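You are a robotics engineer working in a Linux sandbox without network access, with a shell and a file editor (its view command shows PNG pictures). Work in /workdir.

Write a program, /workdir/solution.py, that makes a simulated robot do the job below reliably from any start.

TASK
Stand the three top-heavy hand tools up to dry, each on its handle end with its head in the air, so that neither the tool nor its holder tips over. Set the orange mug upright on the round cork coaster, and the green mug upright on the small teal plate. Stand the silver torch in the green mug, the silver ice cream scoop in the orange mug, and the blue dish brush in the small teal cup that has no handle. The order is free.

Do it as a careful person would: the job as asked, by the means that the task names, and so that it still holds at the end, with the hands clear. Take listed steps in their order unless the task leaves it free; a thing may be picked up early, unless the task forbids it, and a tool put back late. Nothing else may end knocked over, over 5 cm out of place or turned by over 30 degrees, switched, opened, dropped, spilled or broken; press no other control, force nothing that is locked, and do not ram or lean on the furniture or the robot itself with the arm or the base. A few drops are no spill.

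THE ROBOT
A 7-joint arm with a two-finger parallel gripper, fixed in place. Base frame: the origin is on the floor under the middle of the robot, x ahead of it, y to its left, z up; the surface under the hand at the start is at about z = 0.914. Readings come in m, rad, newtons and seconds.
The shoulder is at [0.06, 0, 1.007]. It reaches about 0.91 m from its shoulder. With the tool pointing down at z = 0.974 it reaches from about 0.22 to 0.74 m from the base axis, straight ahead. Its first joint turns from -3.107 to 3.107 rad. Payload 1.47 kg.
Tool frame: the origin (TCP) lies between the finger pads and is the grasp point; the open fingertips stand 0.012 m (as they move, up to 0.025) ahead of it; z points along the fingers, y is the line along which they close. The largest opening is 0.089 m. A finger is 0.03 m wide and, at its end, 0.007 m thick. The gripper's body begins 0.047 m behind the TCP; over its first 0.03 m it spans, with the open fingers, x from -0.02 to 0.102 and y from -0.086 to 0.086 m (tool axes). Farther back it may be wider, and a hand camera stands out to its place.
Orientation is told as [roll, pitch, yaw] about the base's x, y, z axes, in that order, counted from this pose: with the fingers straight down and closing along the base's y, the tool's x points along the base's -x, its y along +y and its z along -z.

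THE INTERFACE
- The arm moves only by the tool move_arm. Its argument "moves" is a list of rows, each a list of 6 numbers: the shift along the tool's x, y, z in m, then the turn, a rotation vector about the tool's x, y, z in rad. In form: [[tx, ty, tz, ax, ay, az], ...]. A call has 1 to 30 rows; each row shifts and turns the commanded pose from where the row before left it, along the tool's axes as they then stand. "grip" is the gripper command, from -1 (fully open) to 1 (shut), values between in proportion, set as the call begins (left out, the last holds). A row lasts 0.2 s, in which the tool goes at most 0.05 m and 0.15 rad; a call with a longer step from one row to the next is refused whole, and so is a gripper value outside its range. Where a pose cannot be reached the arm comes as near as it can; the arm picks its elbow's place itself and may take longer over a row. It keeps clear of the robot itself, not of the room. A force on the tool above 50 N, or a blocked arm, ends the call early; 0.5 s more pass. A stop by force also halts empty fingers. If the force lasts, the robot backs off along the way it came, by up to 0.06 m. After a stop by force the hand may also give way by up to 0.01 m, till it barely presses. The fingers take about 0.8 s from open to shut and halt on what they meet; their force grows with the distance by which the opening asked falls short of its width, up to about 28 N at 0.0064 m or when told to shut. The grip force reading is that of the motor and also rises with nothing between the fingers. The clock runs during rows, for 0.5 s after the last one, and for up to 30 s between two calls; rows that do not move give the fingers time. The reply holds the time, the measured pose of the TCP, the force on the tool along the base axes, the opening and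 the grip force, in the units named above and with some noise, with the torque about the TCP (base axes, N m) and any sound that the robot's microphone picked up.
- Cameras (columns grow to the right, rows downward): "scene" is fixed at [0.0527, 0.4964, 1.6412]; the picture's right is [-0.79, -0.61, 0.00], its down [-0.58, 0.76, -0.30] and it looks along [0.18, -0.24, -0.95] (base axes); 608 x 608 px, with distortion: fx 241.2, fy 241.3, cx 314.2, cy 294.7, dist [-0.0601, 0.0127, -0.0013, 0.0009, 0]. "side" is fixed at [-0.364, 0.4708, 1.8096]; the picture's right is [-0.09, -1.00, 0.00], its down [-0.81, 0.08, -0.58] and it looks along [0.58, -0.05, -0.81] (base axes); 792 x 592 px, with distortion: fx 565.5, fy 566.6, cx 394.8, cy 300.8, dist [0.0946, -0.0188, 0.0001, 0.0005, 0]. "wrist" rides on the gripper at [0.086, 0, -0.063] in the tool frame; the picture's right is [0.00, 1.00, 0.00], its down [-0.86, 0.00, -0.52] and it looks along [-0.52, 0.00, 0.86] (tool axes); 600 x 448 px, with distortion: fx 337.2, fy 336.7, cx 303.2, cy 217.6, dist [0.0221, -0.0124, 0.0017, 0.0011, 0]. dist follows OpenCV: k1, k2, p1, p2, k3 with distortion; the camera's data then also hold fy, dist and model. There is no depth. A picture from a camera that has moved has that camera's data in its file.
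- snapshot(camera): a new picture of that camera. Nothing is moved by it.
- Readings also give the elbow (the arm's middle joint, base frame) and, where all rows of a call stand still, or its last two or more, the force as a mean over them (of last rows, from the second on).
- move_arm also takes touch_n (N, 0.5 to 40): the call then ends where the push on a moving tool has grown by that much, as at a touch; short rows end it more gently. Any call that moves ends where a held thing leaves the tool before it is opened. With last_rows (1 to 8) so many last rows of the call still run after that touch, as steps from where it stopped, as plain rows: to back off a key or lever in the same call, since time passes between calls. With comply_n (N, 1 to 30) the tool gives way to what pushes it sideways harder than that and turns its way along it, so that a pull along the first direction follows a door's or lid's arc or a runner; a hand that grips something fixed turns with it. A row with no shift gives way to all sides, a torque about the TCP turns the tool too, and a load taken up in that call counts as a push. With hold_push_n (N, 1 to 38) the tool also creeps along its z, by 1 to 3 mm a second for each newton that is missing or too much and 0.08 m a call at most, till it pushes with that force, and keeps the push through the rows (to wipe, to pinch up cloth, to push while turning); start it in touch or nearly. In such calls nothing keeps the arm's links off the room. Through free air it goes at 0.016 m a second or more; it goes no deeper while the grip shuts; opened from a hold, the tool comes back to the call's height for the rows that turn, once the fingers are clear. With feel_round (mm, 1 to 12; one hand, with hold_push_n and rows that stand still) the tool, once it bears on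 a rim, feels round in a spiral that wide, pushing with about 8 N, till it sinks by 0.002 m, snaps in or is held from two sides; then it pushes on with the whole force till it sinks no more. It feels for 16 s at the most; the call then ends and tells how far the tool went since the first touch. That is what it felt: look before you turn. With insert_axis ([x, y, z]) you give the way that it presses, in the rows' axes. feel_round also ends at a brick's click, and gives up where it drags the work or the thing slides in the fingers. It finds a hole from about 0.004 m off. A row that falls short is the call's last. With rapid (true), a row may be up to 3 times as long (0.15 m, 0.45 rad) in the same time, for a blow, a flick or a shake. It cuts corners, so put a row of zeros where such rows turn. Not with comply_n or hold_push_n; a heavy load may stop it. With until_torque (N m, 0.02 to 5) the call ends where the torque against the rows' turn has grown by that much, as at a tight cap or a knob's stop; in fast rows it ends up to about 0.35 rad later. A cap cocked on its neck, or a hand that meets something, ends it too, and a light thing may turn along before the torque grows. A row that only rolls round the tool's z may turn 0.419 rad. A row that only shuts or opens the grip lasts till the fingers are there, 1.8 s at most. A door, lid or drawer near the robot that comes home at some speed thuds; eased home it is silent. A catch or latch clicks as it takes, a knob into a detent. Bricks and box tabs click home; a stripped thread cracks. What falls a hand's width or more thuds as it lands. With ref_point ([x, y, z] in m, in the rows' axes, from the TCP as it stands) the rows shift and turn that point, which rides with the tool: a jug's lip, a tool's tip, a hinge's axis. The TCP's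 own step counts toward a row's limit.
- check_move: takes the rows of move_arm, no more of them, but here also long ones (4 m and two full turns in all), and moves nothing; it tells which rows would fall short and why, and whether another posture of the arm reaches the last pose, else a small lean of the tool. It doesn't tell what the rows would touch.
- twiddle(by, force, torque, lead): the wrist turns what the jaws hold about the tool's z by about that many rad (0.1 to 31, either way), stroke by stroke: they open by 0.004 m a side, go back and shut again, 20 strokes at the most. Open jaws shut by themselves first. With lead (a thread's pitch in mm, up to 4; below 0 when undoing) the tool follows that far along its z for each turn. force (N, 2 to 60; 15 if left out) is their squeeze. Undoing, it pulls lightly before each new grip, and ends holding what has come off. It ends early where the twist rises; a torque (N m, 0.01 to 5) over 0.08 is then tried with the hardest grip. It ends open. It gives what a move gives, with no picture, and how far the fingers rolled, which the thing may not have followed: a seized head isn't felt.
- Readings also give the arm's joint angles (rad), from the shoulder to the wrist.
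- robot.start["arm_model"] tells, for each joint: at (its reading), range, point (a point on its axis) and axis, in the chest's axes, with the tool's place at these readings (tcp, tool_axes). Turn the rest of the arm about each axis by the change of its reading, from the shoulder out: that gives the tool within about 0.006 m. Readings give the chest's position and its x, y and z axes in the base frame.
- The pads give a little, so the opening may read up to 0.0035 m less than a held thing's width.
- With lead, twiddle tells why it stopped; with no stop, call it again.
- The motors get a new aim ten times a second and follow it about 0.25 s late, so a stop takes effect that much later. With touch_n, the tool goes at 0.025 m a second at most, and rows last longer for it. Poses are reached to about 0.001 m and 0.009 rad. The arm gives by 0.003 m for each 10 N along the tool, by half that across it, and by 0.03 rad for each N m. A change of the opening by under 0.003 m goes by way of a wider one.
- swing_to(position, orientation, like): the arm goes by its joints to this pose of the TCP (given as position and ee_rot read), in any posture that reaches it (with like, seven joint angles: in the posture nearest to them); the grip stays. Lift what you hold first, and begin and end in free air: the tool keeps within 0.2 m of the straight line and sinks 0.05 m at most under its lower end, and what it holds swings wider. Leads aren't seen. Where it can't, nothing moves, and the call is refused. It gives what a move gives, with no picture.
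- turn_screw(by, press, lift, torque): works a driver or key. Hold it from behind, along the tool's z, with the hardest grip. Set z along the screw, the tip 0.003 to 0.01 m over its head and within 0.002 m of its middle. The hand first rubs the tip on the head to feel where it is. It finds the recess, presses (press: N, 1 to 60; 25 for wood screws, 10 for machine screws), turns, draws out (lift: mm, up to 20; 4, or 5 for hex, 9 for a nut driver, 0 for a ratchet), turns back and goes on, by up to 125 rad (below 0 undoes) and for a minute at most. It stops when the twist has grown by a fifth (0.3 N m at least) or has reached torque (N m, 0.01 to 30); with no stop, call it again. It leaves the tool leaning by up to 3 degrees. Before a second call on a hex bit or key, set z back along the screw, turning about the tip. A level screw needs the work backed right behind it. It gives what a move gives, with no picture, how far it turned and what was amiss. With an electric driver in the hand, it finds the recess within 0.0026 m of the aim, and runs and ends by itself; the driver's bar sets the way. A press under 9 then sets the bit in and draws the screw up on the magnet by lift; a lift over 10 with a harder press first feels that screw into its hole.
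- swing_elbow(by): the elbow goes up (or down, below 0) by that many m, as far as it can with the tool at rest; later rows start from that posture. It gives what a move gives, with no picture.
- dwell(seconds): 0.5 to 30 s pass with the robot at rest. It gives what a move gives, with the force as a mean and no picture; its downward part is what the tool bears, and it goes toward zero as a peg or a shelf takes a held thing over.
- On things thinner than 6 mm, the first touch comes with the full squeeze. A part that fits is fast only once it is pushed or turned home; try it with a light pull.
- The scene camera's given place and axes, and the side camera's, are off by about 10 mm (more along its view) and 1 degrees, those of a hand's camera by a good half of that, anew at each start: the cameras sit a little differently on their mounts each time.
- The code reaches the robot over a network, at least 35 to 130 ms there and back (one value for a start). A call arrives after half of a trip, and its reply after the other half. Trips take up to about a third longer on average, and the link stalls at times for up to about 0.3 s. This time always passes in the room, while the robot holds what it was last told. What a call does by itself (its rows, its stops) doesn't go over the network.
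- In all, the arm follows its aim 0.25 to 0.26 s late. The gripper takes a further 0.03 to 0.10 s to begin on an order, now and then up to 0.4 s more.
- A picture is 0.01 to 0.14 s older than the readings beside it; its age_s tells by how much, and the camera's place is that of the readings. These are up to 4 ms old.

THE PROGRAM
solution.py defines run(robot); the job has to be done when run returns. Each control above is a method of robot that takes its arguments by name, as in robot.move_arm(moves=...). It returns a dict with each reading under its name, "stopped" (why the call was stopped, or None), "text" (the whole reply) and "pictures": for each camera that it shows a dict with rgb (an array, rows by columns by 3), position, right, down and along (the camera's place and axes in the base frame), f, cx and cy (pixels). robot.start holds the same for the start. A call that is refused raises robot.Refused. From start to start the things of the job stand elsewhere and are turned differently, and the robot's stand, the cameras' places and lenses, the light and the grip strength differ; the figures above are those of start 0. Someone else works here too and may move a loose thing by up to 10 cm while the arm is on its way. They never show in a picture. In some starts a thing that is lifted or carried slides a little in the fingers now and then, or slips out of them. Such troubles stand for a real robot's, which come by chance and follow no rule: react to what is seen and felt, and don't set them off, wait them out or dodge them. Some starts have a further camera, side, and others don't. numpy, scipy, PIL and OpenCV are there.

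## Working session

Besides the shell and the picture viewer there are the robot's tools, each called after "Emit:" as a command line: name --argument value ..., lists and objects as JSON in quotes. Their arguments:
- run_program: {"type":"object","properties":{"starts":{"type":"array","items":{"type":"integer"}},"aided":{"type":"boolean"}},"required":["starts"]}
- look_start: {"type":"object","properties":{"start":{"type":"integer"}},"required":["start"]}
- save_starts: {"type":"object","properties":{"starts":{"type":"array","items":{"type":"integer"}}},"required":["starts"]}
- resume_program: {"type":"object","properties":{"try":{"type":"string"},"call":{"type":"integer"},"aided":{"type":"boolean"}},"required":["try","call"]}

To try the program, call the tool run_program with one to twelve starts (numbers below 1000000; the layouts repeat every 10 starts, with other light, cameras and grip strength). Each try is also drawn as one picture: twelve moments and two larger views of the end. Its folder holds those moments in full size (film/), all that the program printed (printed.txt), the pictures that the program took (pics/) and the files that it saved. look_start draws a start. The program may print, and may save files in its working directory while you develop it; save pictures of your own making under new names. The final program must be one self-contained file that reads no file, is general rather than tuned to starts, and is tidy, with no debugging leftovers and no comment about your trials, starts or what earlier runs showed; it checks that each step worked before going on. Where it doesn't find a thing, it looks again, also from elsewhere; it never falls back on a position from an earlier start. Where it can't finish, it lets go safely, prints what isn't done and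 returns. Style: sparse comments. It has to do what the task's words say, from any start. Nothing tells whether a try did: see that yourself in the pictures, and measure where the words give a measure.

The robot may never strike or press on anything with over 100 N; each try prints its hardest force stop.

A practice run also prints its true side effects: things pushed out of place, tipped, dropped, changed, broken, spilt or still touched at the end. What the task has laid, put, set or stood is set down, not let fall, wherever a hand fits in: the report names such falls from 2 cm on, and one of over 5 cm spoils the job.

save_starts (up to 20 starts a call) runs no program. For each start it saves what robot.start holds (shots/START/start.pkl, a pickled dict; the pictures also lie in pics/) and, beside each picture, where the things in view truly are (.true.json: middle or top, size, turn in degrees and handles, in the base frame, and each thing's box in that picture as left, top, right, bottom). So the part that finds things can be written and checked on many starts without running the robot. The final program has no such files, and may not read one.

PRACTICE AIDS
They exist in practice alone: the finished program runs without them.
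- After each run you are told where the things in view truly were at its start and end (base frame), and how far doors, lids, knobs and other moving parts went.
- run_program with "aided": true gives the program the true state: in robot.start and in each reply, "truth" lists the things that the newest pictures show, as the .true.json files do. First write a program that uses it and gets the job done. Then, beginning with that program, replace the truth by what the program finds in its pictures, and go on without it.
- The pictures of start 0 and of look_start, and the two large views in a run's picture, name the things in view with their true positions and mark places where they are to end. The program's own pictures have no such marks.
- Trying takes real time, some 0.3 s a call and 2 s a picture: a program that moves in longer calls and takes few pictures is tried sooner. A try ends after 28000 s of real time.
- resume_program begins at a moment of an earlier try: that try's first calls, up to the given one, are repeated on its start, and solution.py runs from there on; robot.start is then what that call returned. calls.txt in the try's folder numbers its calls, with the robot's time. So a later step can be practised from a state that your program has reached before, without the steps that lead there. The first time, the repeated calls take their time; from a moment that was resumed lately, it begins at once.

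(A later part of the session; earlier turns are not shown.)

Emit:
run_program --starts '[0,1,2,3,4,5,6,7,8,9]' --aided true

```text
start 0: the program ran to its end; ended at 69 s after 34 calls; force stops 0; side effects: none; picture: runs/003_start0/film.png
truly, at the start (base frame, m): mug middle [0.502, 0.313, 0.962], turned -113.0 degrees; cork coaster middle [0.286, 0.632, 0.917], turned -132.0 degrees; mug middle [0.563, 0.617, 0.962], turned 105.0 degrees; side plate middle [0.014, 0.713, 0.926], turned -44.0 degrees; torch middle [0.168, 0.451, 0.936], turned -45.0 degrees; dish brush middle [0.363, 0.201, 0.928], turned -123.0 degrees; brush cup top [0.68, 0.29, 0.918], turned -20.0 degrees; ice cream scoop middle [0.083, 0.569, 0.927], turned -140.0 degrees; mug top [0.51, 0.33, 0.92], turned -113.0 degrees; brush cup middle [0.68, 0.29, 0.952], turned -20.0 degrees
truly, at the end (base frame, m): mug middle [0.502, 0.313, 0.962], turned -113.0 degrees; cork coaster middle [0.286, 0.632, 0.917], turned -132.0 degrees; mug middle [0.563, 0.617, 0.962], turned 105.0 degrees; side plate middle [0.014, 0.713, 0.926], turned -44.0 degrees; torch middle [0.168, 0.451, 0.936], turned -45.0 degrees; dish brush middle [0.363, 0.201, 0.928], turned -123.0 degrees; brush cup top [0.68, 0.29, 0.918], turned -20.0 degrees; ice cream scoop middle [0.083, 0.569, 0.927], turned -140.0 degrees; coffee pod middle [0.0, 0.927, 0.956], turned -57.0 degrees; clean or dirty sign middle [-0.046, 0.482, 0.7], turned to 0.0 degrees (shut 0.0, open 180.0)
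truly, parts that move: milk frother on button slides from 0 (shut) to 2 (open) mm: -0 at the start, -0 to -0 on the way, -0 at the end; left tip-out tray turns from 0 (shut) to 40 (open) degrees: -0 at the start, -0 to -0 on the way, -0 at the end; hand soap pump slides from 0 (shut) to 13 (open) mm: -0 at the start, -0 to -0 on the way, -0 at the end; clean or dirty sign turns from 0 (shut) to 180 (open) degrees: 0 at the start, 0 to 0 on the way, 0 at the end
survey0 [0.5012, 0.1482, 1.2401] [0.436, -0.452, -0.138, 1.958, 0.119, 0.995, -0.295]
survey1 [0.325, 0.325, 1.2389] [0.585, -0.632, 0.206, 2.086, 0.164, 1.018, -0.079]
survey2 [0.1498, 0.5023, 1.2411] [0.646, -0.386, 0.642, 1.82, 0.106, 0.99, 0.208]
survey3 [-0.0301, 0.6795, 1.2426] [1.316, 0.557, 0.939, 0.899, -0.923, 1.377, 0.768]
fixed [-0.0301, 0.6795, 1.2426] [1.316, 0.557, 0.939, 0.899, -0.923, 1.377, 0.768]
top mug [0.4455, 0.2717, 1.1383] [0.197, -0.489, 0.339, 2.229, 0.276, 0.784, -0.204]
top cork coaster [0.2622, 0.5664, 1.1377] [0.436, -0.014, 0.785, 1.805, 0.016, 0.754, -0.01]
top mug [0.4818, 0.5157, 1.1403] [0.314, 0.141, 0.6, 1.773, -0.161, 0.45, 0.106]
top side plate [0.0206, 0.5825, 1.1405] [0.761, -0.236, 0.827, 2.073, 0.387, 0.447, -0.272]
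hover torch [0.1909, 0.4286, 1.1012] [-0.148, -0.367, 1.18, 1.758, 0.34, 1.527, 1.775]
top torch [0.1608, 0.4229, 1.0987] [0.668, -0.538, 0.524, 2.22, 0.375, 1.028, -0.29]
hover dish brush [0.3463, 0.1768, 1.1004] [-0.485, -0.693, 0.691, 2.082, 0.419, 1.623, 2.25]
top dish brush [0.3385, 0.1838, 1.1003] [0.401, -0.834, 0.12, 2.466, 0.134, 1.107, -0.119]
top brush cup [0.6147, 0.2617, 1.1401] [0.278, 0.028, 0.166, 1.756, -0.01, 0.761, 0.005]
hover ice cream scoop [0.0636, 0.5511, 1.1003] [0.935, 0.372, 0.84, 1.302, -0.276, 1.583, -2.103]
top ice cream scoop [0.0801, 0.5388, 1.1] [0.792, -0.138, 0.695, 1.915, 0.127, 0.934, -0.089]

start 1: the program ran to its end; ended at 59 s after 32 calls; force stops 0; side effects: none; picture: runs/003_start1/film.png
truly, at the start (base frame, m): mug middle [0.317, 0.397, 0.962], turned 154.0 degrees; cork coaster middle [0.296, 0.581, 0.917], turned 144.0 degrees; mug middle [0.581, 0.467, 0.962], turned 60.0 degrees; side plate middle [0.092, 0.714, 0.926], turned -45.0 degrees; torch middle [0.12, 0.446, 0.936], turned -45.0 degrees; mug top [0.572, 0.451, 0.92], turned 60.0 degrees; dish brush middle [0.47, 0.423, 0.928], turned 139.0 degrees; brush cup top [0.675, 0.295, 0.918], turned -154.0 degrees; ice cream scoop middle [0.097, 0.532, 0.927], turned -45.0 degrees; mug top [0.334, 0.389, 0.92], turned 154.0 degrees; dishwasher start button middle [0.285, 0.155, 0.842], slid to -0.0 (shut 0.0, open 0.002); dishwasher power button middle [0.25, 0.191, 0.842], slid to -0.0 (shut 0.0, open 0.002)
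truly, at the end (base frame, m): mug middle [0.317, 0.397, 0.962], turned 154.0 degrees; cork coaster middle [0.296, 0.581, 0.917], turned 144.0 degrees; mug middle [0.581, 0.467, 0.962], turned 60.0 degrees; side plate middle [0.092, 0.714, 0.926], turned -45.0 degrees; torch middle [0.12, 0.446, 0.936], turned -45.0 degrees; mug top [0.572, 0.451, 0.92], turned 60.0 degrees; dish brush middle [0.47, 0.423, 0.928], turned 139.0 degrees; brush cup top [0.675, 0.295, 0.918], turned -154.0 degrees; ice cream scoop middle [0.097, 0.532, 0.927], turned -45.0 degrees; mug top [0.334, 0.389, 0.92], turned 154.0 degrees; dishwasher power button middle [0.25, 0.191, 0.842], slid to -0.0 (shut 0.0, open 0.002)
truly, parts that move: dishwasher start button slides from 0 (shut) to 2 (open) mm: -0 at the start, -0 to -0 on the way, -0 at the end; dishwasher power button slides from 0 (shut) to 2 (open) mm: -0 at the start, -0 to -0 on the way, -0 at the end; milk frother on button slides from 0 (shut) to 2 (open) mm: -0 at the start, -0 to -0 on the way, -0 at the end; hand soap pump slides from 0 (shut) to 13 (open) mm: -0 at the start, -0 to -0 on the way, -0 at the end
survey0 [0.5032, 0.15, 1.2399] [0.52, -0.452, -0.195, 1.957, 0.072, 0.986, -0.26]
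survey1 [0.3233, 0.3238, 1.2396] [0.689, -0.627, 0.136, 2.086, 0.103, 1.018, -0.037]
survey2 [0.1518, 0.5052, 1.2394] [0.747, -0.353, 0.574, 1.82, 0.033, 0.976, 0.257]
survey3 [-0.0288, 0.6781, 1.2398] [1.344, 0.534, 0.857, 0.908, -0.862, 1.361, 0.757]
fixed [-0.0288, 0.6781, 1.2398] [1.344, 0.534, 0.857, 0.908, -0.862, 1.361, 0.757]
top mug [0.2814, 0.3389, 1.1398] [0.682, -0.717, 0.222, 2.384, 0.272, 0.869, -0.215]
top cork coaster [0.2651, 0.5158, 1.1422] [0.677, -0.192, 0.473, 1.965, 0.138, 0.752, -0.089]
top mug [0.5305, 0.4205, 1.1379] [0.452, 0.093, 0.291, 1.691, -0.042, 0.764, 0.023]
top side plate [0.0891, 0.5831, 1.1401] [0.866, -0.195, 0.621, 2.08, 0.274, 0.429, -0.202]
hover torch [0.1382, 0.4245, 1.1006] [0.272, -0.298, 0.944, 1.822, 0.246, 1.497, 1.965]
top torch [0.1159, 0.4173, 1.0987] [0.93, -0.553, 0.396, 2.264, 0.297, 1.012, -0.236]
hover dish brush [0.4473, 0.4434, 1.0979] [0.75, 0.463, 0.159, 1.051, -0.068, 1.637, -1.539]
top dish brush [0.4488, 0.4009, 1.101] [0.721, -0.04, 0.079, 1.843, 0.007, 0.935, -0.007]
top brush cup [0.6132, 0.2657, 1.1406] [0.529, 0.026, -0.08, 1.758, 0.0, 0.757, 0.002]
hover ice cream scoop [0.116, 0.5087, 1.1001] [1.227, 0.129, 0.257, 1.508, -0.031, 1.508, 2.271]
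top ice cream scoop [0.0962, 0.5031, 1.0995] [1.307, -0.223, 0.173, 2.033, 0.051, 0.93, -0.045]

start 2: the program ran to its end; ended at 64 s after 33 calls; force stops 0; side effects: none; picture: runs/003_start2/film.png
truly, at the start (base frame, m): mug middle [0.545, 0.073, 0.962], turned -52.0 degrees; cork coaster middle [0.525, 0.224, 0.917], turned -94.0 degrees; mug middle [0.716, 0.093, 0.962], turned 0.0 degrees; side plate middle [0.458, 0.566, 0.926], turned 149.0 degrees; torch middle [0.363, 0.2, 0.936], turned -90.0 degrees; mug top [0.697, 0.093, 0.92], turned 0.0 degrees; dish brush middle [0.387, -0.132, 0.928], turned 77.0 degrees; brush cup top [0.658, -0.264, 0.918], turned 63.0 degrees; ice cream scoop middle [0.451, 0.331, 0.927], turned -175.0 degrees; mug top [0.533, 0.088, 0.92], turned -52.0 degrees
truly, at the end (base frame, m): mug middle [0.545, 0.073, 0.962], turned -52.0 degrees; cork coaster middle [0.525, 0.224, 0.917], turned -94.0 degrees; mug middle [0.716, 0.093, 0.962], turned 0.0 degrees; side plate middle [0.458, 0.566, 0.926], turned 149.0 degrees; torch middle [0.363, 0.2, 0.936], turned -90.0 degrees; mug top [0.697, 0.093, 0.92], turned 0.0 degrees; dish brush middle [0.387, -0.132, 0.928], turned 77.0 degrees; brush cup top [0.658, -0.264, 0.918], turned 63.0 degrees; ice cream scoop middle [0.451, 0.331, 0.927], turned -175.0 degrees; mug top [0.533, 0.088, 0.92], turned -52.0 degrees; clean or dirty sign middle [0.308, 0.373, 0.7], turned to 0.0 degrees (shut 0.0, open 180.0); coffee pod middle [0.656, 0.655, 0.956], turned -102.0 degrees
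truly, parts that move: hand soap pump slides from 0 (shut) to 13 (open) mm: -0 at the start, -0 to -0 on the way, -0 at the end; cup size dial turns from 0 (shut) to 120 (open) degrees: 0 at the start, 0 to 0 on the way, 0 at the end; coffee maker lid turns from 0 (shut) to 62 (open) degrees: -0 at the start, -0 to -0 on the way, -0 at the end; clean or dirty sign turns from 0 (shut) to 180 (open) degrees: 0 at the start, 0 to 0 on the way, 0 at the end
survey0 [0.4602, -0.2499, 1.2423] [0.202, -0.546, -0.588, 1.927, -0.244, 1.018, -0.08]
survey1 [0.4584, 0.0008, 1.2393] [0.291, -0.696, -0.169, 2.124, -0.213, 1.049, 0.164]
survey2 [0.4583, 0.2499, 1.2409] [0.424, -0.428, 0.169, 1.932, -0.152, 1.009, 0.365]
survey3 [0.4628, 0.4993, 1.2382] [0.616, 0.227, 0.471, 1.255, -0.504, 1.148, 0.682]
fixed [0.4628, 0.4993, 1.2382] [0.616, 0.227, 0.471, 1.255, -0.504, 1.148, 0.682]
top mug [0.4756, 0.0632, 1.1407] [0.272, -0.639, -0.093, 2.349, -0.094, 0.831, 0.072]
top cork coaster [0.4611, 0.195, 1.1386] [0.443, -0.546, 0.01, 2.297, -0.002, 0.789, 0.009]
top mug [0.6488, 0.0826, 1.1419] [0.284, -0.038, -0.143, 1.829, -0.002, 0.75, -0.007]
top side plate [0.4157, 0.511, 1.1416] [0.677, 0.063, 0.297, 1.714, -0.038, 0.77, 0.028]
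hover torch [0.3655, 0.168, 1.0966] [0.44, -0.433, 0.045, 2.087, 0.024, 1.487, 2.053]
top torch [0.3372, 0.1837, 1.1007] [0.967, -0.86, -0.246, 2.454, -0.281, 1.147, 0.244]
hover dish brush [0.392, -0.1033, 1.0992] [1.066, -0.862, -0.829, 2.03, -0.602, 1.744, -1.011]
top dish brush [0.36, -0.1207, 1.0991] [0.346, -0.993, -0.428, 2.457, -0.538, 1.271, 0.483]
top brush cup [0.5931, -0.238, 1.1401] [0.764, -0.178, -1.103, 1.869, -0.262, 0.759, 0.173]
hover ice cream scoop [0.4225, 0.3305, 1.1003] [2.632, -0.592, -1.433, 1.562, -0.59, 1.658, -2.053]
top ice cream scoop [0.4297, 0.3115, 1.0995] [1.576, -0.414, -0.733, 2.087, -0.387, 0.988, 0.278]

start 3: the program ran to its end; ended at 59 s after 32 calls; force stops 0; side effects: none; picture: runs/003_start3/film.png
truly, at the start (base frame, m): mug middle [0.338, 0.383, 0.962], turned -134.0 degrees; cork coaster middle [0.305, 0.533, 0.917], turned -39.0 degrees; mug middle [0.587, 0.587, 0.962], turned -171.0 degrees; side plate middle [0.148, 0.658, 0.926], turned -45.0 degrees; torch middle [0.235, 0.252, 0.936], turned -41.0 degrees; dish brush middle [0.515, 0.1, 0.928], turned 159.0 degrees; brush cup top [0.61, 0.216, 0.918], turned -24.0 degrees; ice cream scoop middle [0.154, 0.475, 0.927], turned -45.0 degrees; mug top [0.351, 0.397, 0.92], turned -134.0 degrees; brush cup middle [0.61, 0.216, 0.952], turned -24.0 degrees
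truly, at the end (base frame, m): mug middle [0.338, 0.383, 0.962], turned -134.0 degrees; cork coaster middle [0.305, 0.533, 0.917], turned -39.0 degrees; mug middle [0.587, 0.587, 0.962], turned -171.0 degrees; side plate middle [0.148, 0.658, 0.926], turned -45.0 degrees; torch middle [0.235, 0.252, 0.936], turned -41.0 degrees; dish brush middle [0.515, 0.1, 0.928], turned 159.0 degrees; brush cup top [0.61, 0.216, 0.918], turned -24.0 degrees; ice cream scoop middle [0.154, 0.475, 0.927], turned -45.0 degrees; mug top [0.351, 0.397, 0.92], turned -134.0 degrees
truly, parts that move: hand soap pump slides from 0 (shut) to 13 (open) mm: -0 at the start, -0 to -0 on the way, -0 at the end
survey0 [0.501, 0.1488, 1.2392] [0.318, -0.447, -0.051, 1.96, 0.182, 1.0, -0.34]
survey1 [0.3272, 0.3279, 1.2379] [0.485, -0.634, 0.267, 2.075, 0.239, 1.025, -0.133]
survey2 [0.1478, 0.499, 1.2403] [0.541, -0.44, 0.709, 1.834, 0.187, 0.993, 0.157]
survey3 [-0.0288, 0.6793, 1.2422] [1.279, 0.579, 1.026, 0.901, -0.984, 1.4, 0.782]
fixed [-0.0288, 0.6793, 1.2422] [1.279, 0.579, 1.026, 0.901, -0.984, 1.4, 0.782]
top mug [0.2972, 0.3262, 1.1413] [0.459, -0.749, 0.337, 2.368, 0.408, 0.92, -0.319]
top cork coaster [0.2767, 0.47, 1.1397] [0.454, -0.368, 0.588, 2.089, 0.33, 0.775, -0.232]
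top mug [0.5017, 0.4893, 1.1384] [0.274, 0.115, 0.585, 1.801, -0.126, 0.452, 0.084]
top side plate [0.1382, 0.5853, 1.1387] [0.56, -0.077, 0.848, 1.85, 0.096, 0.745, -0.068]
hover torch [0.2565, 0.2356, 1.1014] [0.099, -0.696, 0.503, 2.162, 0.319, 1.606, 1.229]
top torch [0.2186, 0.2271, 1.0997] [0.737, -1.052, 0.12, 2.55, 0.169, 1.248, -0.173]
hover dish brush [0.4872, 0.1099, 1.098] [1.014, -0.162, -0.693, 1.796, -0.101, 1.473, -2.435]
top dish brush [0.4844, 0.0936, 1.101] [0.529, -0.478, -0.251, 2.236, -0.171, 0.974, 0.133]
top brush cup [0.5442, 0.1907, 1.1385] [0.614, -0.293, -0.208, 2.089, -0.113, 0.745, 0.08]
hover ice cream scoop [0.1762, 0.4518, 1.1027] [0.852, -0.042, 0.454, 1.695, 0.019, 1.48, 2.089]
top ice cream scoop [0.1481, 0.4462, 1.1006] [1.171, -0.394, 0.171, 2.178, 0.098, 0.955, -0.077]

start 4: the program ran to its end; ended at 54 s after 32 calls; force stops 0; side effects: none; picture: runs/003_start4/film.png
truly, at the start (base frame, m): mug middle [0.395, 0.41, 0.962], turned 179.0 degrees; cork coaster middle [0.316, 0.551, 0.917], turned 112.0 degrees; mug middle [0.493, 0.586, 0.962], turned -178.0 degrees; side plate middle [0.061, 0.737, 0.926], turned -32.0 degrees; torch middle [0.086, 0.397, 0.936], turned 163.0 degrees; mug top [0.512, 0.587, 0.92], turned -178.0 degrees; dish brush middle [0.223, 0.242, 0.928], turned 120.0 degrees; brush cup top [0.564, 0.392, 0.918], turned -48.0 degrees; ice cream scoop middle [0.139, 0.49, 0.927], turned -45.0 degrees; brush cup middle [0.564, 0.392, 0.952], turned -48.0 degrees
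truly, at the end (base frame, m): mug middle [0.395, 0.41, 0.962], turned 179.0 degrees; cork coaster middle [0.316, 0.551, 0.917], turned 112.0 degrees; mug middle [0.493, 0.586, 0.962], turned -178.0 degrees; side plate middle [0.061, 0.737, 0.926], turned -32.0 degrees; torch middle [0.086, 0.397, 0.936], turned 163.0 degrees; dish brush middle [0.223, 0.242, 0.928], turned 120.0 degrees; brush cup top [0.564, 0.392, 0.918], turned -48.0 degrees; ice cream scoop middle [0.139, 0.49, 0.927], turned -45.0 degrees
truly, parts that move: cup size dial turns from 0 (shut) to 120 (open) degrees: 0 at the start, 0 to 0 on the way, 0 at the end; milk frother on button slides from 0 (shut) to 2 (open) mm: -0 at the start, -0 to -0 on the way, -0 at the end; hand soap pump slides from 0 (shut) to 13 (open) mm: -0 at the start, -0 to -0 on the way, -0 at the end
survey0 [0.5016, 0.1468, 1.2403] [0.695, -0.482, -0.321, 1.963, -0.033, 0.984, -0.19]
survey1 [0.326, 0.3269, 1.2412] [0.84, -0.604, 0.045, 2.075, -0.007, 1.009, 0.056]
survey2 [0.1479, 0.4997, 1.2405] [0.923, -0.342, 0.443, 1.838, -0.044, 0.977, 0.311]
survey3 [-0.0298, 0.68, 1.239] [1.407, 0.506, 0.719, 0.911, -0.766, 1.323, 0.728]
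fixed [-0.0298, 0.68, 1.239] [1.407, 0.506, 0.719, 0.911, -0.766, 1.323, 0.728]
top mug [0.3502, 0.3553, 1.1397] [0.698, -0.51, 0.152, 2.265, 0.136, 0.778, -0.101]
top cork coaster [0.2883, 0.4893, 1.1399] [0.784, -0.232, 0.316, 2.019, 0.113, 0.749, -0.075]
top mug [0.4161, 0.4802, 1.1375] [0.675, -0.112, 0.25, 2.04, 0.07, 0.414, -0.052]
top side plate [0.0593, 0.6069, 1.1438] [0.972, -0.099, 0.583, 1.997, 0.115, 0.429, -0.077]
hover torch [0.0583, 0.4063, 1.098] [1.089, -0.267, 0.412, 1.918, 0.108, 1.468, -1.37]
top torch [0.0839, 0.367, 1.0995] [0.902, -0.782, 0.417, 2.381, 0.422, 1.122, -0.354]
hover dish brush [0.2091, 0.2682, 1.0997] [0.922, -0.574, 0.099, 2.178, 0.054, 1.536, -1.094]
top dish brush [0.2063, 0.2172, 1.0998] [0.604, -1.129, 0.182, 2.564, 0.278, 1.314, -0.283]
top brush cup [0.5083, 0.3474, 1.1394] [0.291, -0.138, 0.346, 1.934, 0.079, 0.738, -0.054]
hover ice cream scoop [0.159, 0.4698, 1.1025] [0.606, 0.023, 0.77, 1.632, -0.016, 1.496, 2.166]
top ice cream scoop [0.1353, 0.46, 1.0996] [0.906, -0.394, 0.424, 2.154, 0.227, 0.949, -0.175]

start 5: the program ran to its end; ended at 54 s after 32 calls; force stops 0; side effects: none; picture: runs/003_start5/film.png
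truly, at the start (base frame, m): mug middle [0.356, 0.446, 0.962], turned 112.0 degrees; cork coaster middle [0.399, 0.668, 0.917], turned -39.0 degrees; mug middle [0.52, 0.39, 0.962], turned -46.0 degrees; side plate middle [0.126, 0.706, 0.926], turned -45.0 degrees; torch middle [0.155, 0.438, 0.936], turned -45.0 degrees; dish brush middle [0.439, 0.235, 0.928], turned 44.0 degrees; brush cup top [0.577, 0.229, 0.918], turned -26.0 degrees; ice cream scoop middle [0.132, 0.524, 0.927], turned -45.0 degrees; brush cup middle [0.577, 0.229, 0.952], turned -26.0 degrees; left tip-out tray middle [0.555, -0.02, 0.772], turned to -0.0 degrees (shut 0.0, open 40.0)
truly, at the end (base frame, m): mug middle [0.356, 0.446, 0.962], turned 112.0 degrees; cork coaster middle [0.399, 0.668, 0.917], turned -39.0 degrees; mug middle [0.52, 0.39, 0.962], turned -46.0 degrees; side plate middle [0.126, 0.706, 0.926], turned -45.0 degrees; torch middle [0.155, 0.438, 0.936], turned -45.0 degrees; dish brush middle [0.439, 0.235, 0.928], turned 44.0 degrees; brush cup top [0.577, 0.229, 0.918], turned -26.0 degrees; ice cream scoop middle [0.132, 0.524, 0.927], turned -45.0 degrees; mug top [0.363, 0.429, 0.92], turned 112.0 degrees
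truly, parts that move: left tip-out tray turns from 0 (shut) to 40 (open) degrees: -0 at the start, -0 to -0 on the way, -0 at the end; cup size dial turns from 0 (shut) to 120 (open) degrees: 0 at the start, 0 to 0 on the way, 0 at the end; milk frother on button slides from 0 (shut) to 2 (open) mm: -0 at the start, -0 to -0 on the way, -0 at the end; hand soap pump slides from 0 (shut) to 13 (open) mm: -0 at the start, -0 to -0 on the way, -0 at the end
survey0 [0.5021, 0.1486, 1.2409] [0.401, -0.445, -0.113, 1.951, 0.143, 1.002, -0.311]
survey1 [0.3243, 0.3249, 1.2375] [0.555, -0.642, 0.227, 2.094, 0.188, 1.012, -0.094]
survey2 [0.1483, 0.4993, 1.2399] [0.613, -0.412, 0.665, 1.833, 0.133, 0.988, 0.192]
survey3 [-0.0278, 0.6796, 1.2421] [1.293, 0.56, 0.967, 0.908, -0.935, 1.377, 0.771]
fixed [-0.0278, 0.6796, 1.2421] [1.293, 0.56, 0.967, 0.908, -0.935, 1.377, 0.771]
top mug [0.3177, 0.3874, 1.1425] [0.419, -0.536, 0.445, 2.22, 0.384, 0.836, -0.288]
top cork coaster [0.3372, 0.5539, 1.1377] [0.342, -0.051, 0.754, 1.962, 0.056, 0.421, -0.03]
top mug [0.469, 0.3472, 1.1408] [0.187, -0.262, 0.459, 2.028, 0.206, 0.757, -0.148]
top side plate [0.1142, 0.5746, 1.1395] [0.607, -0.264, 0.813, 2.093, 0.435, 0.454, -0.307]
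hover torch [0.1763, 0.4169, 1.0999] [0.581, -0.197, 0.639, 1.826, 0.115, 1.47, 1.986]
top torch [0.1493, 0.4082, 1.0996] [1.037, -0.534, 0.25, 2.276, 0.187, 0.995, -0.15]
hover dish brush [0.4615, 0.2571, 1.1004] [0.634, 0.0, -0.063, 1.658, -0.002, 1.482, -0.199]
top dish brush [0.4123, 0.219, 1.0983] [0.648, -0.527, -0.073, 2.29, -0.051, 0.983, 0.037]
top brush cup [0.5129, 0.1987, 1.1413] [0.564, -0.379, -0.127, 2.159, -0.082, 0.757, 0.054]
hover ice cream scoop [0.1541, 0.5067, 1.1011] [0.88, 0.162, 0.572, 1.487, -0.089, 1.517, 2.241]
top ice cream scoop [0.1293, 0.4933, 1.0991] [0.946, -0.269, 0.428, 2.054, 0.162, 0.934, -0.122]

start 6: the program ran to its end; ended at 63 s after 32 calls; force stops 0; side effects: none; picture: runs/003_start6/film.png
truly, at the start (base frame, m): mug middle [0.391, 0.371, 0.962], turned 100.0 degrees; cork coaster middle [0.347, 0.575, 0.917], turned -134.0 degrees; mug middle [0.608, 0.474, 0.962], turned 158.0 degrees; side plate middle [0.107, 0.699, 0.926], turned -45.0 degrees; torch middle [0.127, 0.367, 0.936], turned 124.0 degrees; mug top [0.625, 0.467, 0.92], turned 158.0 degrees; dish brush middle [0.472, 0.195, 0.928], turned -71.0 degrees; brush cup top [0.506, 0.545, 0.918], turned -46.0 degrees; ice cream scoop middle [0.112, 0.517, 0.927], turned -45.0 degrees; mug top [0.394, 0.353, 0.92], turned 100.0 degrees; brush cup middle [0.506, 0.545, 0.952], turned -46.0 degrees
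truly, at the end (base frame, m): mug middle [0.391, 0.371, 0.962], turned 100.0 degrees; cork coaster middle [0.347, 0.575, 0.917], turned -134.0 degrees; mug middle [0.608, 0.474, 0.962], turned 158.0 degrees; side plate middle [0.107, 0.699, 0.926], turned -45.0 degrees; torch middle [0.127, 0.367, 0.936], turned 124.0 degrees; mug top [0.625, 0.467, 0.92], turned 158.0 degrees; dish brush middle [0.472, 0.195, 0.928], turned -71.0 degrees; brush cup top [0.506, 0.545, 0.918], turned -46.0 degrees; ice cream scoop middle [0.112, 0.517, 0.927], turned -45.0 degrees; mug top [0.394, 0.353, 0.92], turned 100.0 degrees; clean or dirty sign middle [-0.01, 0.446, 0.7], turned to 0.0 degrees (shut 0.0, open 180.0); brush cup middle [0.506, 0.545, 0.952], turned -46.0 degrees; coffee pod middle [0.036, 0.892, 0.956], turned -57.0 degrees
truly, parts that move: coffee maker lid turns from 0 (shut) to 62 (open) degrees: -0 at the start, -0 to -0 on the way, -0 at the end; cup size dial turns from 0 (shut) to 120 (open) degrees: 0 at the start, 0 to 0 on the way, 0 at the end; hand soap pump slides from 0 (shut) to 13 (open) mm: -0 at the start, -0 to -0 on the way, -0 at the end; milk frother on button slides from 0 (shut) to 2 (open) mm: -0 at the start, -0 to -0 on the way, -0 at the end; clean or dirty sign turns from 0 (shut) to 180 (open) degrees: 0 at the start, 0 to 0 on the way, 0 at the end; left tip-out tray turns from 0 (shut) to 40 (open) degrees: -0 at the start, -0 to -0 on the way, -0 at the end
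survey0 [0.5034, 0.1493, 1.2443] [0.883, -0.506, -0.445, 1.943, -0.147, 0.998, -0.105]
survey1 [0.3229, 0.3247, 1.236] [1.023, -0.618, -0.068, 2.093, -0.134, 1.016, 0.152]
survey2 [0.147, 0.5021, 1.2417] [1.115, -0.309, 0.302, 1.822, -0.143, 0.991, 0.379]
survey3 [-0.0269, 0.6782, 1.2412] [1.477, 0.457, 0.55, 0.942, -0.656, 1.276, 0.696]
fixed [-0.0269, 0.6782, 1.2412] [1.477, 0.457, 0.55, 0.942, -0.656, 1.276, 0.696]
top mug [0.3445, 0.3196, 1.1387] [0.878, -0.607, -0.028, 2.337, -0.021, 0.815, 0.014]
top cork coaster [0.3161, 0.5105, 1.1393] [0.988, -0.113, 0.112, 1.915, 0.021, 0.747, -0.014]
top mug [0.5115, 0.3893, 1.142] [0.77, -0.119, -0.056, 2.044, -0.007, 0.414, 0.0]
top side plate [0.0966, 0.5737, 1.1382] [1.222, -0.194, 0.272, 2.119, 0.101, 0.41, -0.065]
hover torch [0.1124, 0.3901, 1.1] [1.332, -0.286, 0.087, 1.955, 0.028, 1.468, -0.752]
top torch [0.1208, 0.3379, 1.1006] [1.178, -0.798, 0.147, 2.442, 0.154, 1.096, -0.138]
hover dish brush [0.4831, 0.1675, 1.0983] [0.251, -0.073, 0.119, 1.745, 0.009, 1.471, 1.604]
top dish brush [0.443, 0.1819, 1.0996] [0.536, -0.497, -0.073, 2.267, -0.056, 0.97, 0.049]
top brush cup [0.4249, 0.4439, 1.1411] [0.752, -0.19, 0.126, 2.114, 0.049, 0.417, -0.033]
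hover ice cream scoop [0.1329, 0.4935, 1.101] [0.866, 0.093, 0.593, 1.564, -0.045, 1.497, 2.241]
top ice cream scoop [0.109, 0.4882, 1.1005] [0.993, -0.295, 0.419, 2.072, 0.168, 0.944, -0.126]

start 7: the program ran to its end; ended at 57 s after 32 calls; force stops 0; side effects: none; picture: runs/003_start7/film.png
truly, at the start (base frame, m): mug middle [0.34, 0.43, 0.962], turned -31.0 degrees; cork coaster middle [0.254, 0.552, 0.917], turned 19.0 degrees; mug middle [0.612, 0.42, 0.962], turned 173.0 degrees; side plate middle [0.068, 0.677, 0.926], turned 25.0 degrees; torch middle [0.111, 0.397, 0.936], turned 43.0 degrees; dish brush middle [0.35, 0.213, 0.928], turned 58.0 degrees; brush cup top [0.522, 0.244, 0.918], turned -41.0 degrees; ice cream scoop middle [-0.007, 0.488, 0.927], turned -46.0 degrees; mug top [0.324, 0.44, 0.92], turned -31.0 degrees
truly, at the end (base frame, m): mug middle [0.34, 0.43, 0.962], turned -31.0 degrees; cork coaster middle [0.254, 0.552, 0.917], turned 19.0 degrees; mug middle [0.612, 0.42, 0.962], turned 173.0 degrees; side plate middle [0.068, 0.677, 0.926], turned 25.0 degrees; torch middle [0.111, 0.397, 0.936], turned 43.0 degrees; dish brush middle [0.35, 0.213, 0.928], turned 58.0 degrees; brush cup top [0.522, 0.244, 0.918], turned -41.0 degrees; ice cream scoop middle [-0.007, 0.488, 0.927], turned -46.0 degrees; mug top [0.324, 0.44, 0.92], turned -31.0 degrees
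survey0 [0.5015, 0.1462, 1.2419] [1.005, -0.546, -0.522, 1.948, -0.239, 1.018, -0.044]
survey1 [0.3255, 0.3253, 1.2376] [1.133, -0.62, -0.141, 2.086, -0.208, 1.021, 0.206]
survey2 [0.1519, 0.5029, 1.2419] [1.26, -0.291, 0.18, 1.815, -0.208, 0.998, 0.419]
survey3 [-0.0315, 0.6799, 1.2393] [1.564, 0.452, 0.412, 0.93, -0.578, 1.26, 0.67]
fixed [-0.0315, 0.6799, 1.2393] [1.564, 0.452, 0.412, 0.93, -0.578, 1.26, 0.67]
top mug [0.3004, 0.3726, 1.1366] [1.112, -0.56, -0.091, 2.313, -0.086, 0.785, 0.077]
top cork coaster [0.2288, 0.4837, 1.1405] [1.236, -0.312, 0.002, 2.107, -0.007, 0.752, 0.002]
top mug [0.5584, 0.3795, 1.14] [0.883, 0.075, -0.243, 1.703, 0.031, 0.768, -0.024]
top side plate [0.071, 0.6105, 1.1405] [1.269, 0.016, 0.286, 1.777, -0.01, 0.745, 0.009]
hover torch [0.1308, 0.4151, 1.1011] [1.138, -0.19, 0.232, 1.854, 0.045, 1.478, 0.611]
top torch [0.1072, 0.3677, 1.0987] [1.346, -0.691, 0.072, 2.398, 0.066, 1.031, -0.058]
hover dish brush [0.3654, 0.2398, 1.0984] [1.037, -0.316, -0.307, 1.969, -0.091, 1.475, -0.26]
top dish brush [0.3267, 0.1949, 1.1031] [0.894, -0.852, -0.168, 2.459, -0.197, 1.131, 0.168]
top brush cup [0.4608, 0.2096, 1.1401] [0.845, -0.55, -0.288, 2.272, -0.253, 0.808, 0.185]
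hover ice cream scoop [0.0135, 0.4666, 1.0979] [1.031, -0.031, 0.627, 1.695, 0.019, 1.475, 2.452]
top ice cream scoop [-0.0021, 0.4581, 1.0992] [1.367, -0.38, 0.286, 2.161, 0.154, 0.951, -0.115]

start 8: the program ran to its end; ended at 55 s after 32 calls; force stops 0; side effects: none; picture: runs/003_start8/film.png
truly, at the start (base frame, m): mug middle [0.466, 0.395, 0.962], turned -56.0 degrees; cork coaster middle [0.409, 0.547, 0.917], turned 167.0 degrees; mug middle [0.662, 0.497, 0.962], turned -56.0 degrees; side plate middle [-0.006, 0.655, 0.926], turned 130.0 degrees; torch middle [0.153, 0.376, 0.936], turned -21.0 degrees; mug top [0.652, 0.512, 0.92], turned -56.0 degrees; dish brush middle [0.482, 0.117, 0.928], turned -4.0 degrees; brush cup top [0.356, 0.34, 0.918], turned 98.0 degrees; ice cream scoop middle [0.14, 0.568, 0.927], turned 35.0 degrees; mug top [0.456, 0.411, 0.92], turned -56.0 degrees; brush cup middle [0.356, 0.34, 0.952], turned 98.0 degrees
truly, at the end (base frame, m): mug middle [0.466, 0.395, 0.962], turned -56.0 degrees; cork coaster middle [0.409, 0.547, 0.917], turned 167.0 degrees; mug middle [0.662, 0.497, 0.962], turned -56.0 degrees; side plate middle [-0.006, 0.655, 0.926], turned 130.0 degrees; torch middle [0.153, 0.376, 0.936], turned -21.0 degrees; mug top [0.652, 0.512, 0.92], turned -56.0 degrees; dish brush middle [0.482, 0.117, 0.928], turned -4.0 degrees; brush cup top [0.356, 0.34, 0.918], turned 98.0 degrees; ice cream scoop middle [0.14, 0.568, 0.927], turned 35.0 degrees; mug top [0.456, 0.411, 0.92], turned -56.0 degrees; brush cup middle [0.356, 0.34, 0.952], turned 98.0 degrees; coffee pod middle [0.071, 0.856, 0.956], turned -57.0 degrees; coffee pod middle [0.031, 0.896, 0.956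], turned -50.0 degrees; clean or dirty sign middle [0.025, 0.411, 0.7], turned to 0.0 degrees (shut 0.0, open 180.0); stacking cup middle [0.535, 0.713, 1.079], turned -97.0 degrees; stacking cup middle [0.536, 0.713, 1.14], turned -94.0 degrees
truly, parts that move: coffee maker brew button slides from 0 (shut) to 2 (open) mm: -0 at the start, -0 to -0 on the way, -0 at the end; cup size dial turns from 0 (shut) to 120 (open) degrees: 0 at the start, 0 to 0 on the way, 0 at the end; coffee maker lid turns from 0 (shut) to 62 (open) degrees: -0 at the start, -0 to -0 on the way, -0 at the end; clean or dirty sign turns from 0 (shut) to 180 (open) degrees: 0 at the start, 0 to 0 on the way, 0 at the end; left tip-out tray turns from 0 (shut) to 40 (open) degrees: -0 at the start, -0 to -0 on the way, -0 at the end; milk frother on button slides from 0 (shut) to 2 (open) mm: -0 at the start, -0 to -0 on the way, -0 at the end
survey0 [0.5022, 0.1483, 1.2401] [0.613, -0.468, -0.262, 1.962, 0.014, 0.983, -0.222]
survey1 [0.3241, 0.3235, 1.239] [0.77, -0.621, 0.086, 2.089, 0.044, 1.011, 0.007]
survey2 [0.149, 0.5033, 1.2397] [0.841, -0.342, 0.508, 1.826, -0.01, 0.981, 0.291]
survey3 [-0.0286, 0.6782, 1.2402] [1.365, 0.51, 0.787, 0.925, -0.808, 1.33, 0.74]
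fixed [-0.0286, 0.6782, 1.2402] [1.365, 0.51, 0.787, 0.925, -0.808, 1.33, 0.74]
top mug [0.4166, 0.3477, 1.1421] [0.478, -0.379, 0.25, 2.149, 0.155, 0.761, -0.108]
top cork coaster [0.3725, 0.4846, 1.1377] [0.562, -0.106, 0.414, 1.902, 0.079, 0.74, -0.056]
top mug [0.5596, 0.416, 1.1432] [0.417, 0.066, 0.284, 1.831, -0.045, 0.45, 0.035]
top side plate [0.0005, 0.5861, 1.1378] [0.881, -0.082, 0.763, 1.864, 0.091, 0.735, -0.058]
hover torch [0.1811, 0.3653, 1.0996] [0.553, -0.382, 0.557, 1.974, 0.194, 1.496, 1.424]
top torch [0.1466, 0.3469, 1.101] [1.082, -0.745, 0.169, 2.41, 0.173, 1.077, -0.145]
hover dish brush [0.5116, 0.1162, 1.0992] [0.419, -0.04, -0.164, 1.709, -0.005, 1.468, 0.321]
top dish brush [0.4534, 0.1085, 1.1008] [0.503, -0.559, -0.182, 2.297, -0.141, 1.005, 0.112]
top brush cup [0.3101, 0.2859, 1.1403] [0.819, -0.789, 0.023, 2.44, 0.033, 0.887, -0.028]
hover ice cream scoop [0.1648, 0.587, 1.0981] [1.091, 0.538, 0.522, 0.988, -0.267, 1.676, 0.911]
top ice cream scoop [0.1365, 0.5372, 1.0998] [0.831, -0.11, 0.567, 1.901, 0.084, 0.935, -0.065]

start 9: the program ran to its end; ended at 69 s after 34 calls; force stops 0; side effects: none; picture: runs/003_start9/film.png
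truly, at the start (base frame, m): mug middle [0.557, 0.101, 0.962], turned 74.0 degrees; cork coaster middle [0.684, 0.048, 0.917], turned 106.0 degrees; mug middle [0.85, -0.046, 0.962], turned -6.0 degrees; side plate middle [0.474, 0.548, 0.926], turned -82.0 degrees; torch middle [0.4, 0.236, 0.936], turned -90.0 degrees; mug top [0.831, -0.044, 0.92], turned -6.0 degrees; dish brush middle [0.411, -0.078, 0.928], turned -169.0 degrees; brush cup top [0.586, -0.264, 0.918], turned -134.0 degrees; ice cream scoop middle [0.445, 0.312, 0.927], turned -90.0 degrees; brush cup middle [0.586, -0.264, 0.952], turned -134.0 degrees
truly, at the end (base frame, m): mug middle [0.557, 0.101, 0.962], turned 74.0 degrees; cork coaster middle [0.684, 0.048, 0.917], turned 106.0 degrees; mug middle [0.85, -0.046, 0.962], turned -6.0 degrees; side plate middle [0.474, 0.548, 0.926], turned -82.0 degrees; torch middle [0.4, 0.236, 0.936], turned -90.0 degrees; mug top [0.831, -0.044, 0.92], turned -6.0 degrees; dish brush middle [0.411, -0.078, 0.928], turned -169.0 degrees; brush cup top [0.586, -0.264, 0.918], turned -134.0 degrees; ice cream scoop middle [0.445, 0.312, 0.927], turned -90.0 degrees; mug top [0.552, 0.083, 0.92], turned 74.0 degrees; coffee pod middle [0.656, 0.605, 0.956], turned -102.0 degrees; clean or dirty sign middle [0.308, 0.323, 0.7], turned to 0.0 degrees (shut 0.0, open 180.0)
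truly, parts that move: coffee maker brew button slides from 0 (shut) to 2 (open) mm: -0 at the start, -0 to -0 on the way, -0 at the end; cup size dial turns from 0 (shut) to 120 (open) degrees: 0 at the start, 0 to 0 on the way, 0 at the end; coffee maker power button slides from 0 (shut) to 2 (open) mm: -0 at the start, -0 to -0 on the way, -0 at the end; coffee maker lid turns from 0 (shut) to 62 (open) degrees: -0 at the start, -0 to -0 on the way, -0 at the end; hand soap pump slides from 0 (shut) to 13 (open) mm: -0 at the start, -0 to -0 on the way, -0 at the end; pod drawer slides from 0 (shut) to 220 (open) mm: 0 at the start, 0 to 0 on the way, 0 at the end; clean or dirty sign turns from 0 (shut) to 180 (open) degrees: 0 at the start, 0 to 0 on the way, 0 at the end
survey0 [0.4594, -0.2498, 1.2404] [-0.26, -0.447, -0.286, 1.941, 0.061, 0.991, -0.295]
survey1 [0.4593, -0.0007, 1.2394] [-0.113, -0.674, 0.066, 2.117, 0.08, 1.044, -0.068]
survey2 [0.4614, 0.2504, 1.2403] [0.01, -0.483, 0.459, 1.936, 0.087, 0.99, 0.194]
survey3 [0.4603, 0.5003, 1.2391] [0.298, 0.305, 0.923, 1.234, -0.682, 1.22, 0.761]
fixed [0.4603, 0.5003, 1.2391] [0.298, 0.305, 0.923, 1.234, -0.682, 1.22, 0.761]
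top mug [0.4863, 0.0857, 1.1404] [-0.127, -0.607, 0.25, 2.316, 0.257, 0.826, -0.192]
top cork coaster [0.615, 0.0441, 1.1415] [-0.26, -0.176, 0.316, 1.967, 0.073, 0.742, -0.049]
top mug [0.7205, -0.0392, 1.14] [-0.309, 0.108, 0.258, 1.785, -0.049, 0.457, 0.03]
top side plate [0.4322, 0.4926, 1.1386] [0.241, 0.047, 0.7, 1.754, -0.052, 0.745, 0.031]
hover torch [0.3995, 0.2056, 1.1009] [-0.051, -0.312, 0.49, 1.934, 0.15, 1.487, 1.977]
top torch [0.375, 0.2189, 1.1002] [0.478, -0.642, 0.099, 2.361, 0.08, 1.021, -0.066]
hover dish brush [0.3812, -0.0839, 1.1005] [-0.59, -0.503, 0.246, 2.112, 0.113, 1.524, 2.573]
top dish brush [0.382, -0.0715, 1.0994] [0.077, -0.86, -0.19, 2.47, -0.222, 1.129, 0.195]
top brush cup [0.5234, -0.2325, 1.1396] [0.014, -0.325, -0.417, 2.089, -0.216, 0.757, 0.15]
hover ice cream scoop [0.4463, 0.2817, 1.1] [0.358, 0.005, 0.272, 1.655, 0.002, 1.484, 2.201]
top ice cream scoop [0.421, 0.2939, 1.1002] [0.607, -0.354, 0.065, 2.152, 0.03, 0.941, -0.017]
```

```bash
cd /workdir; cat > mont.py <<'E'
import cv2, numpy as np
def mont(ims,name,cols=4,w=480,bgr=False):
    ims=[np.ascontiguousarray(a if a.ndim==3 else np.dstack([a]*3)) for a in ims]
    h=int(w*ims[0].shape[0]/ims[0].shape[1])
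    ims=[cv2.resize(a,(w,h),interpolation=cv2.INTER_AREA if a.shape[1]>w else cv2.INTER_CUBIC) for a in ims]
    while len(ims)%cols: ims.append(ims[0]*0)
    m=np.vstack([np.hstack(ims[r:r+cols]) for r in range(0,len(ims),cols)])
    cv2.imwrite(name,m if bgr else m[...,::-1])
E
python3 -c "
import pickle; from mont import *
L=pickle.load(open('runs/003_start1/log.pkl','rb'))
print(L[0]['truth'] if not isinstance(L[0]['truth'],list) else L[0]['truth'][:2])
mont([l['pic']['rgb'] for l in L if l['cam']=='wrist'],'v/a.png',4,450)
"
```

```text
[{'name': 'mug', 'centre': [0.317, 0.397, 0.962], 'size': [0.119, 0.08, 0.095], 'yaw': 154.0, 'tilt': 0, 'foot_top_z': [0.914, 1.009], 'handles': [[0.27, 0.421, 0.968]]}, {'name': 'cork coaster', 'centre': [0.296, 0.581, 0.917], 'size': [0.096, 0.096, 0.007], 'yaw': 144.0, 'tilt': 0, 'foot_top_z': [0.914, 0.921]}]
```

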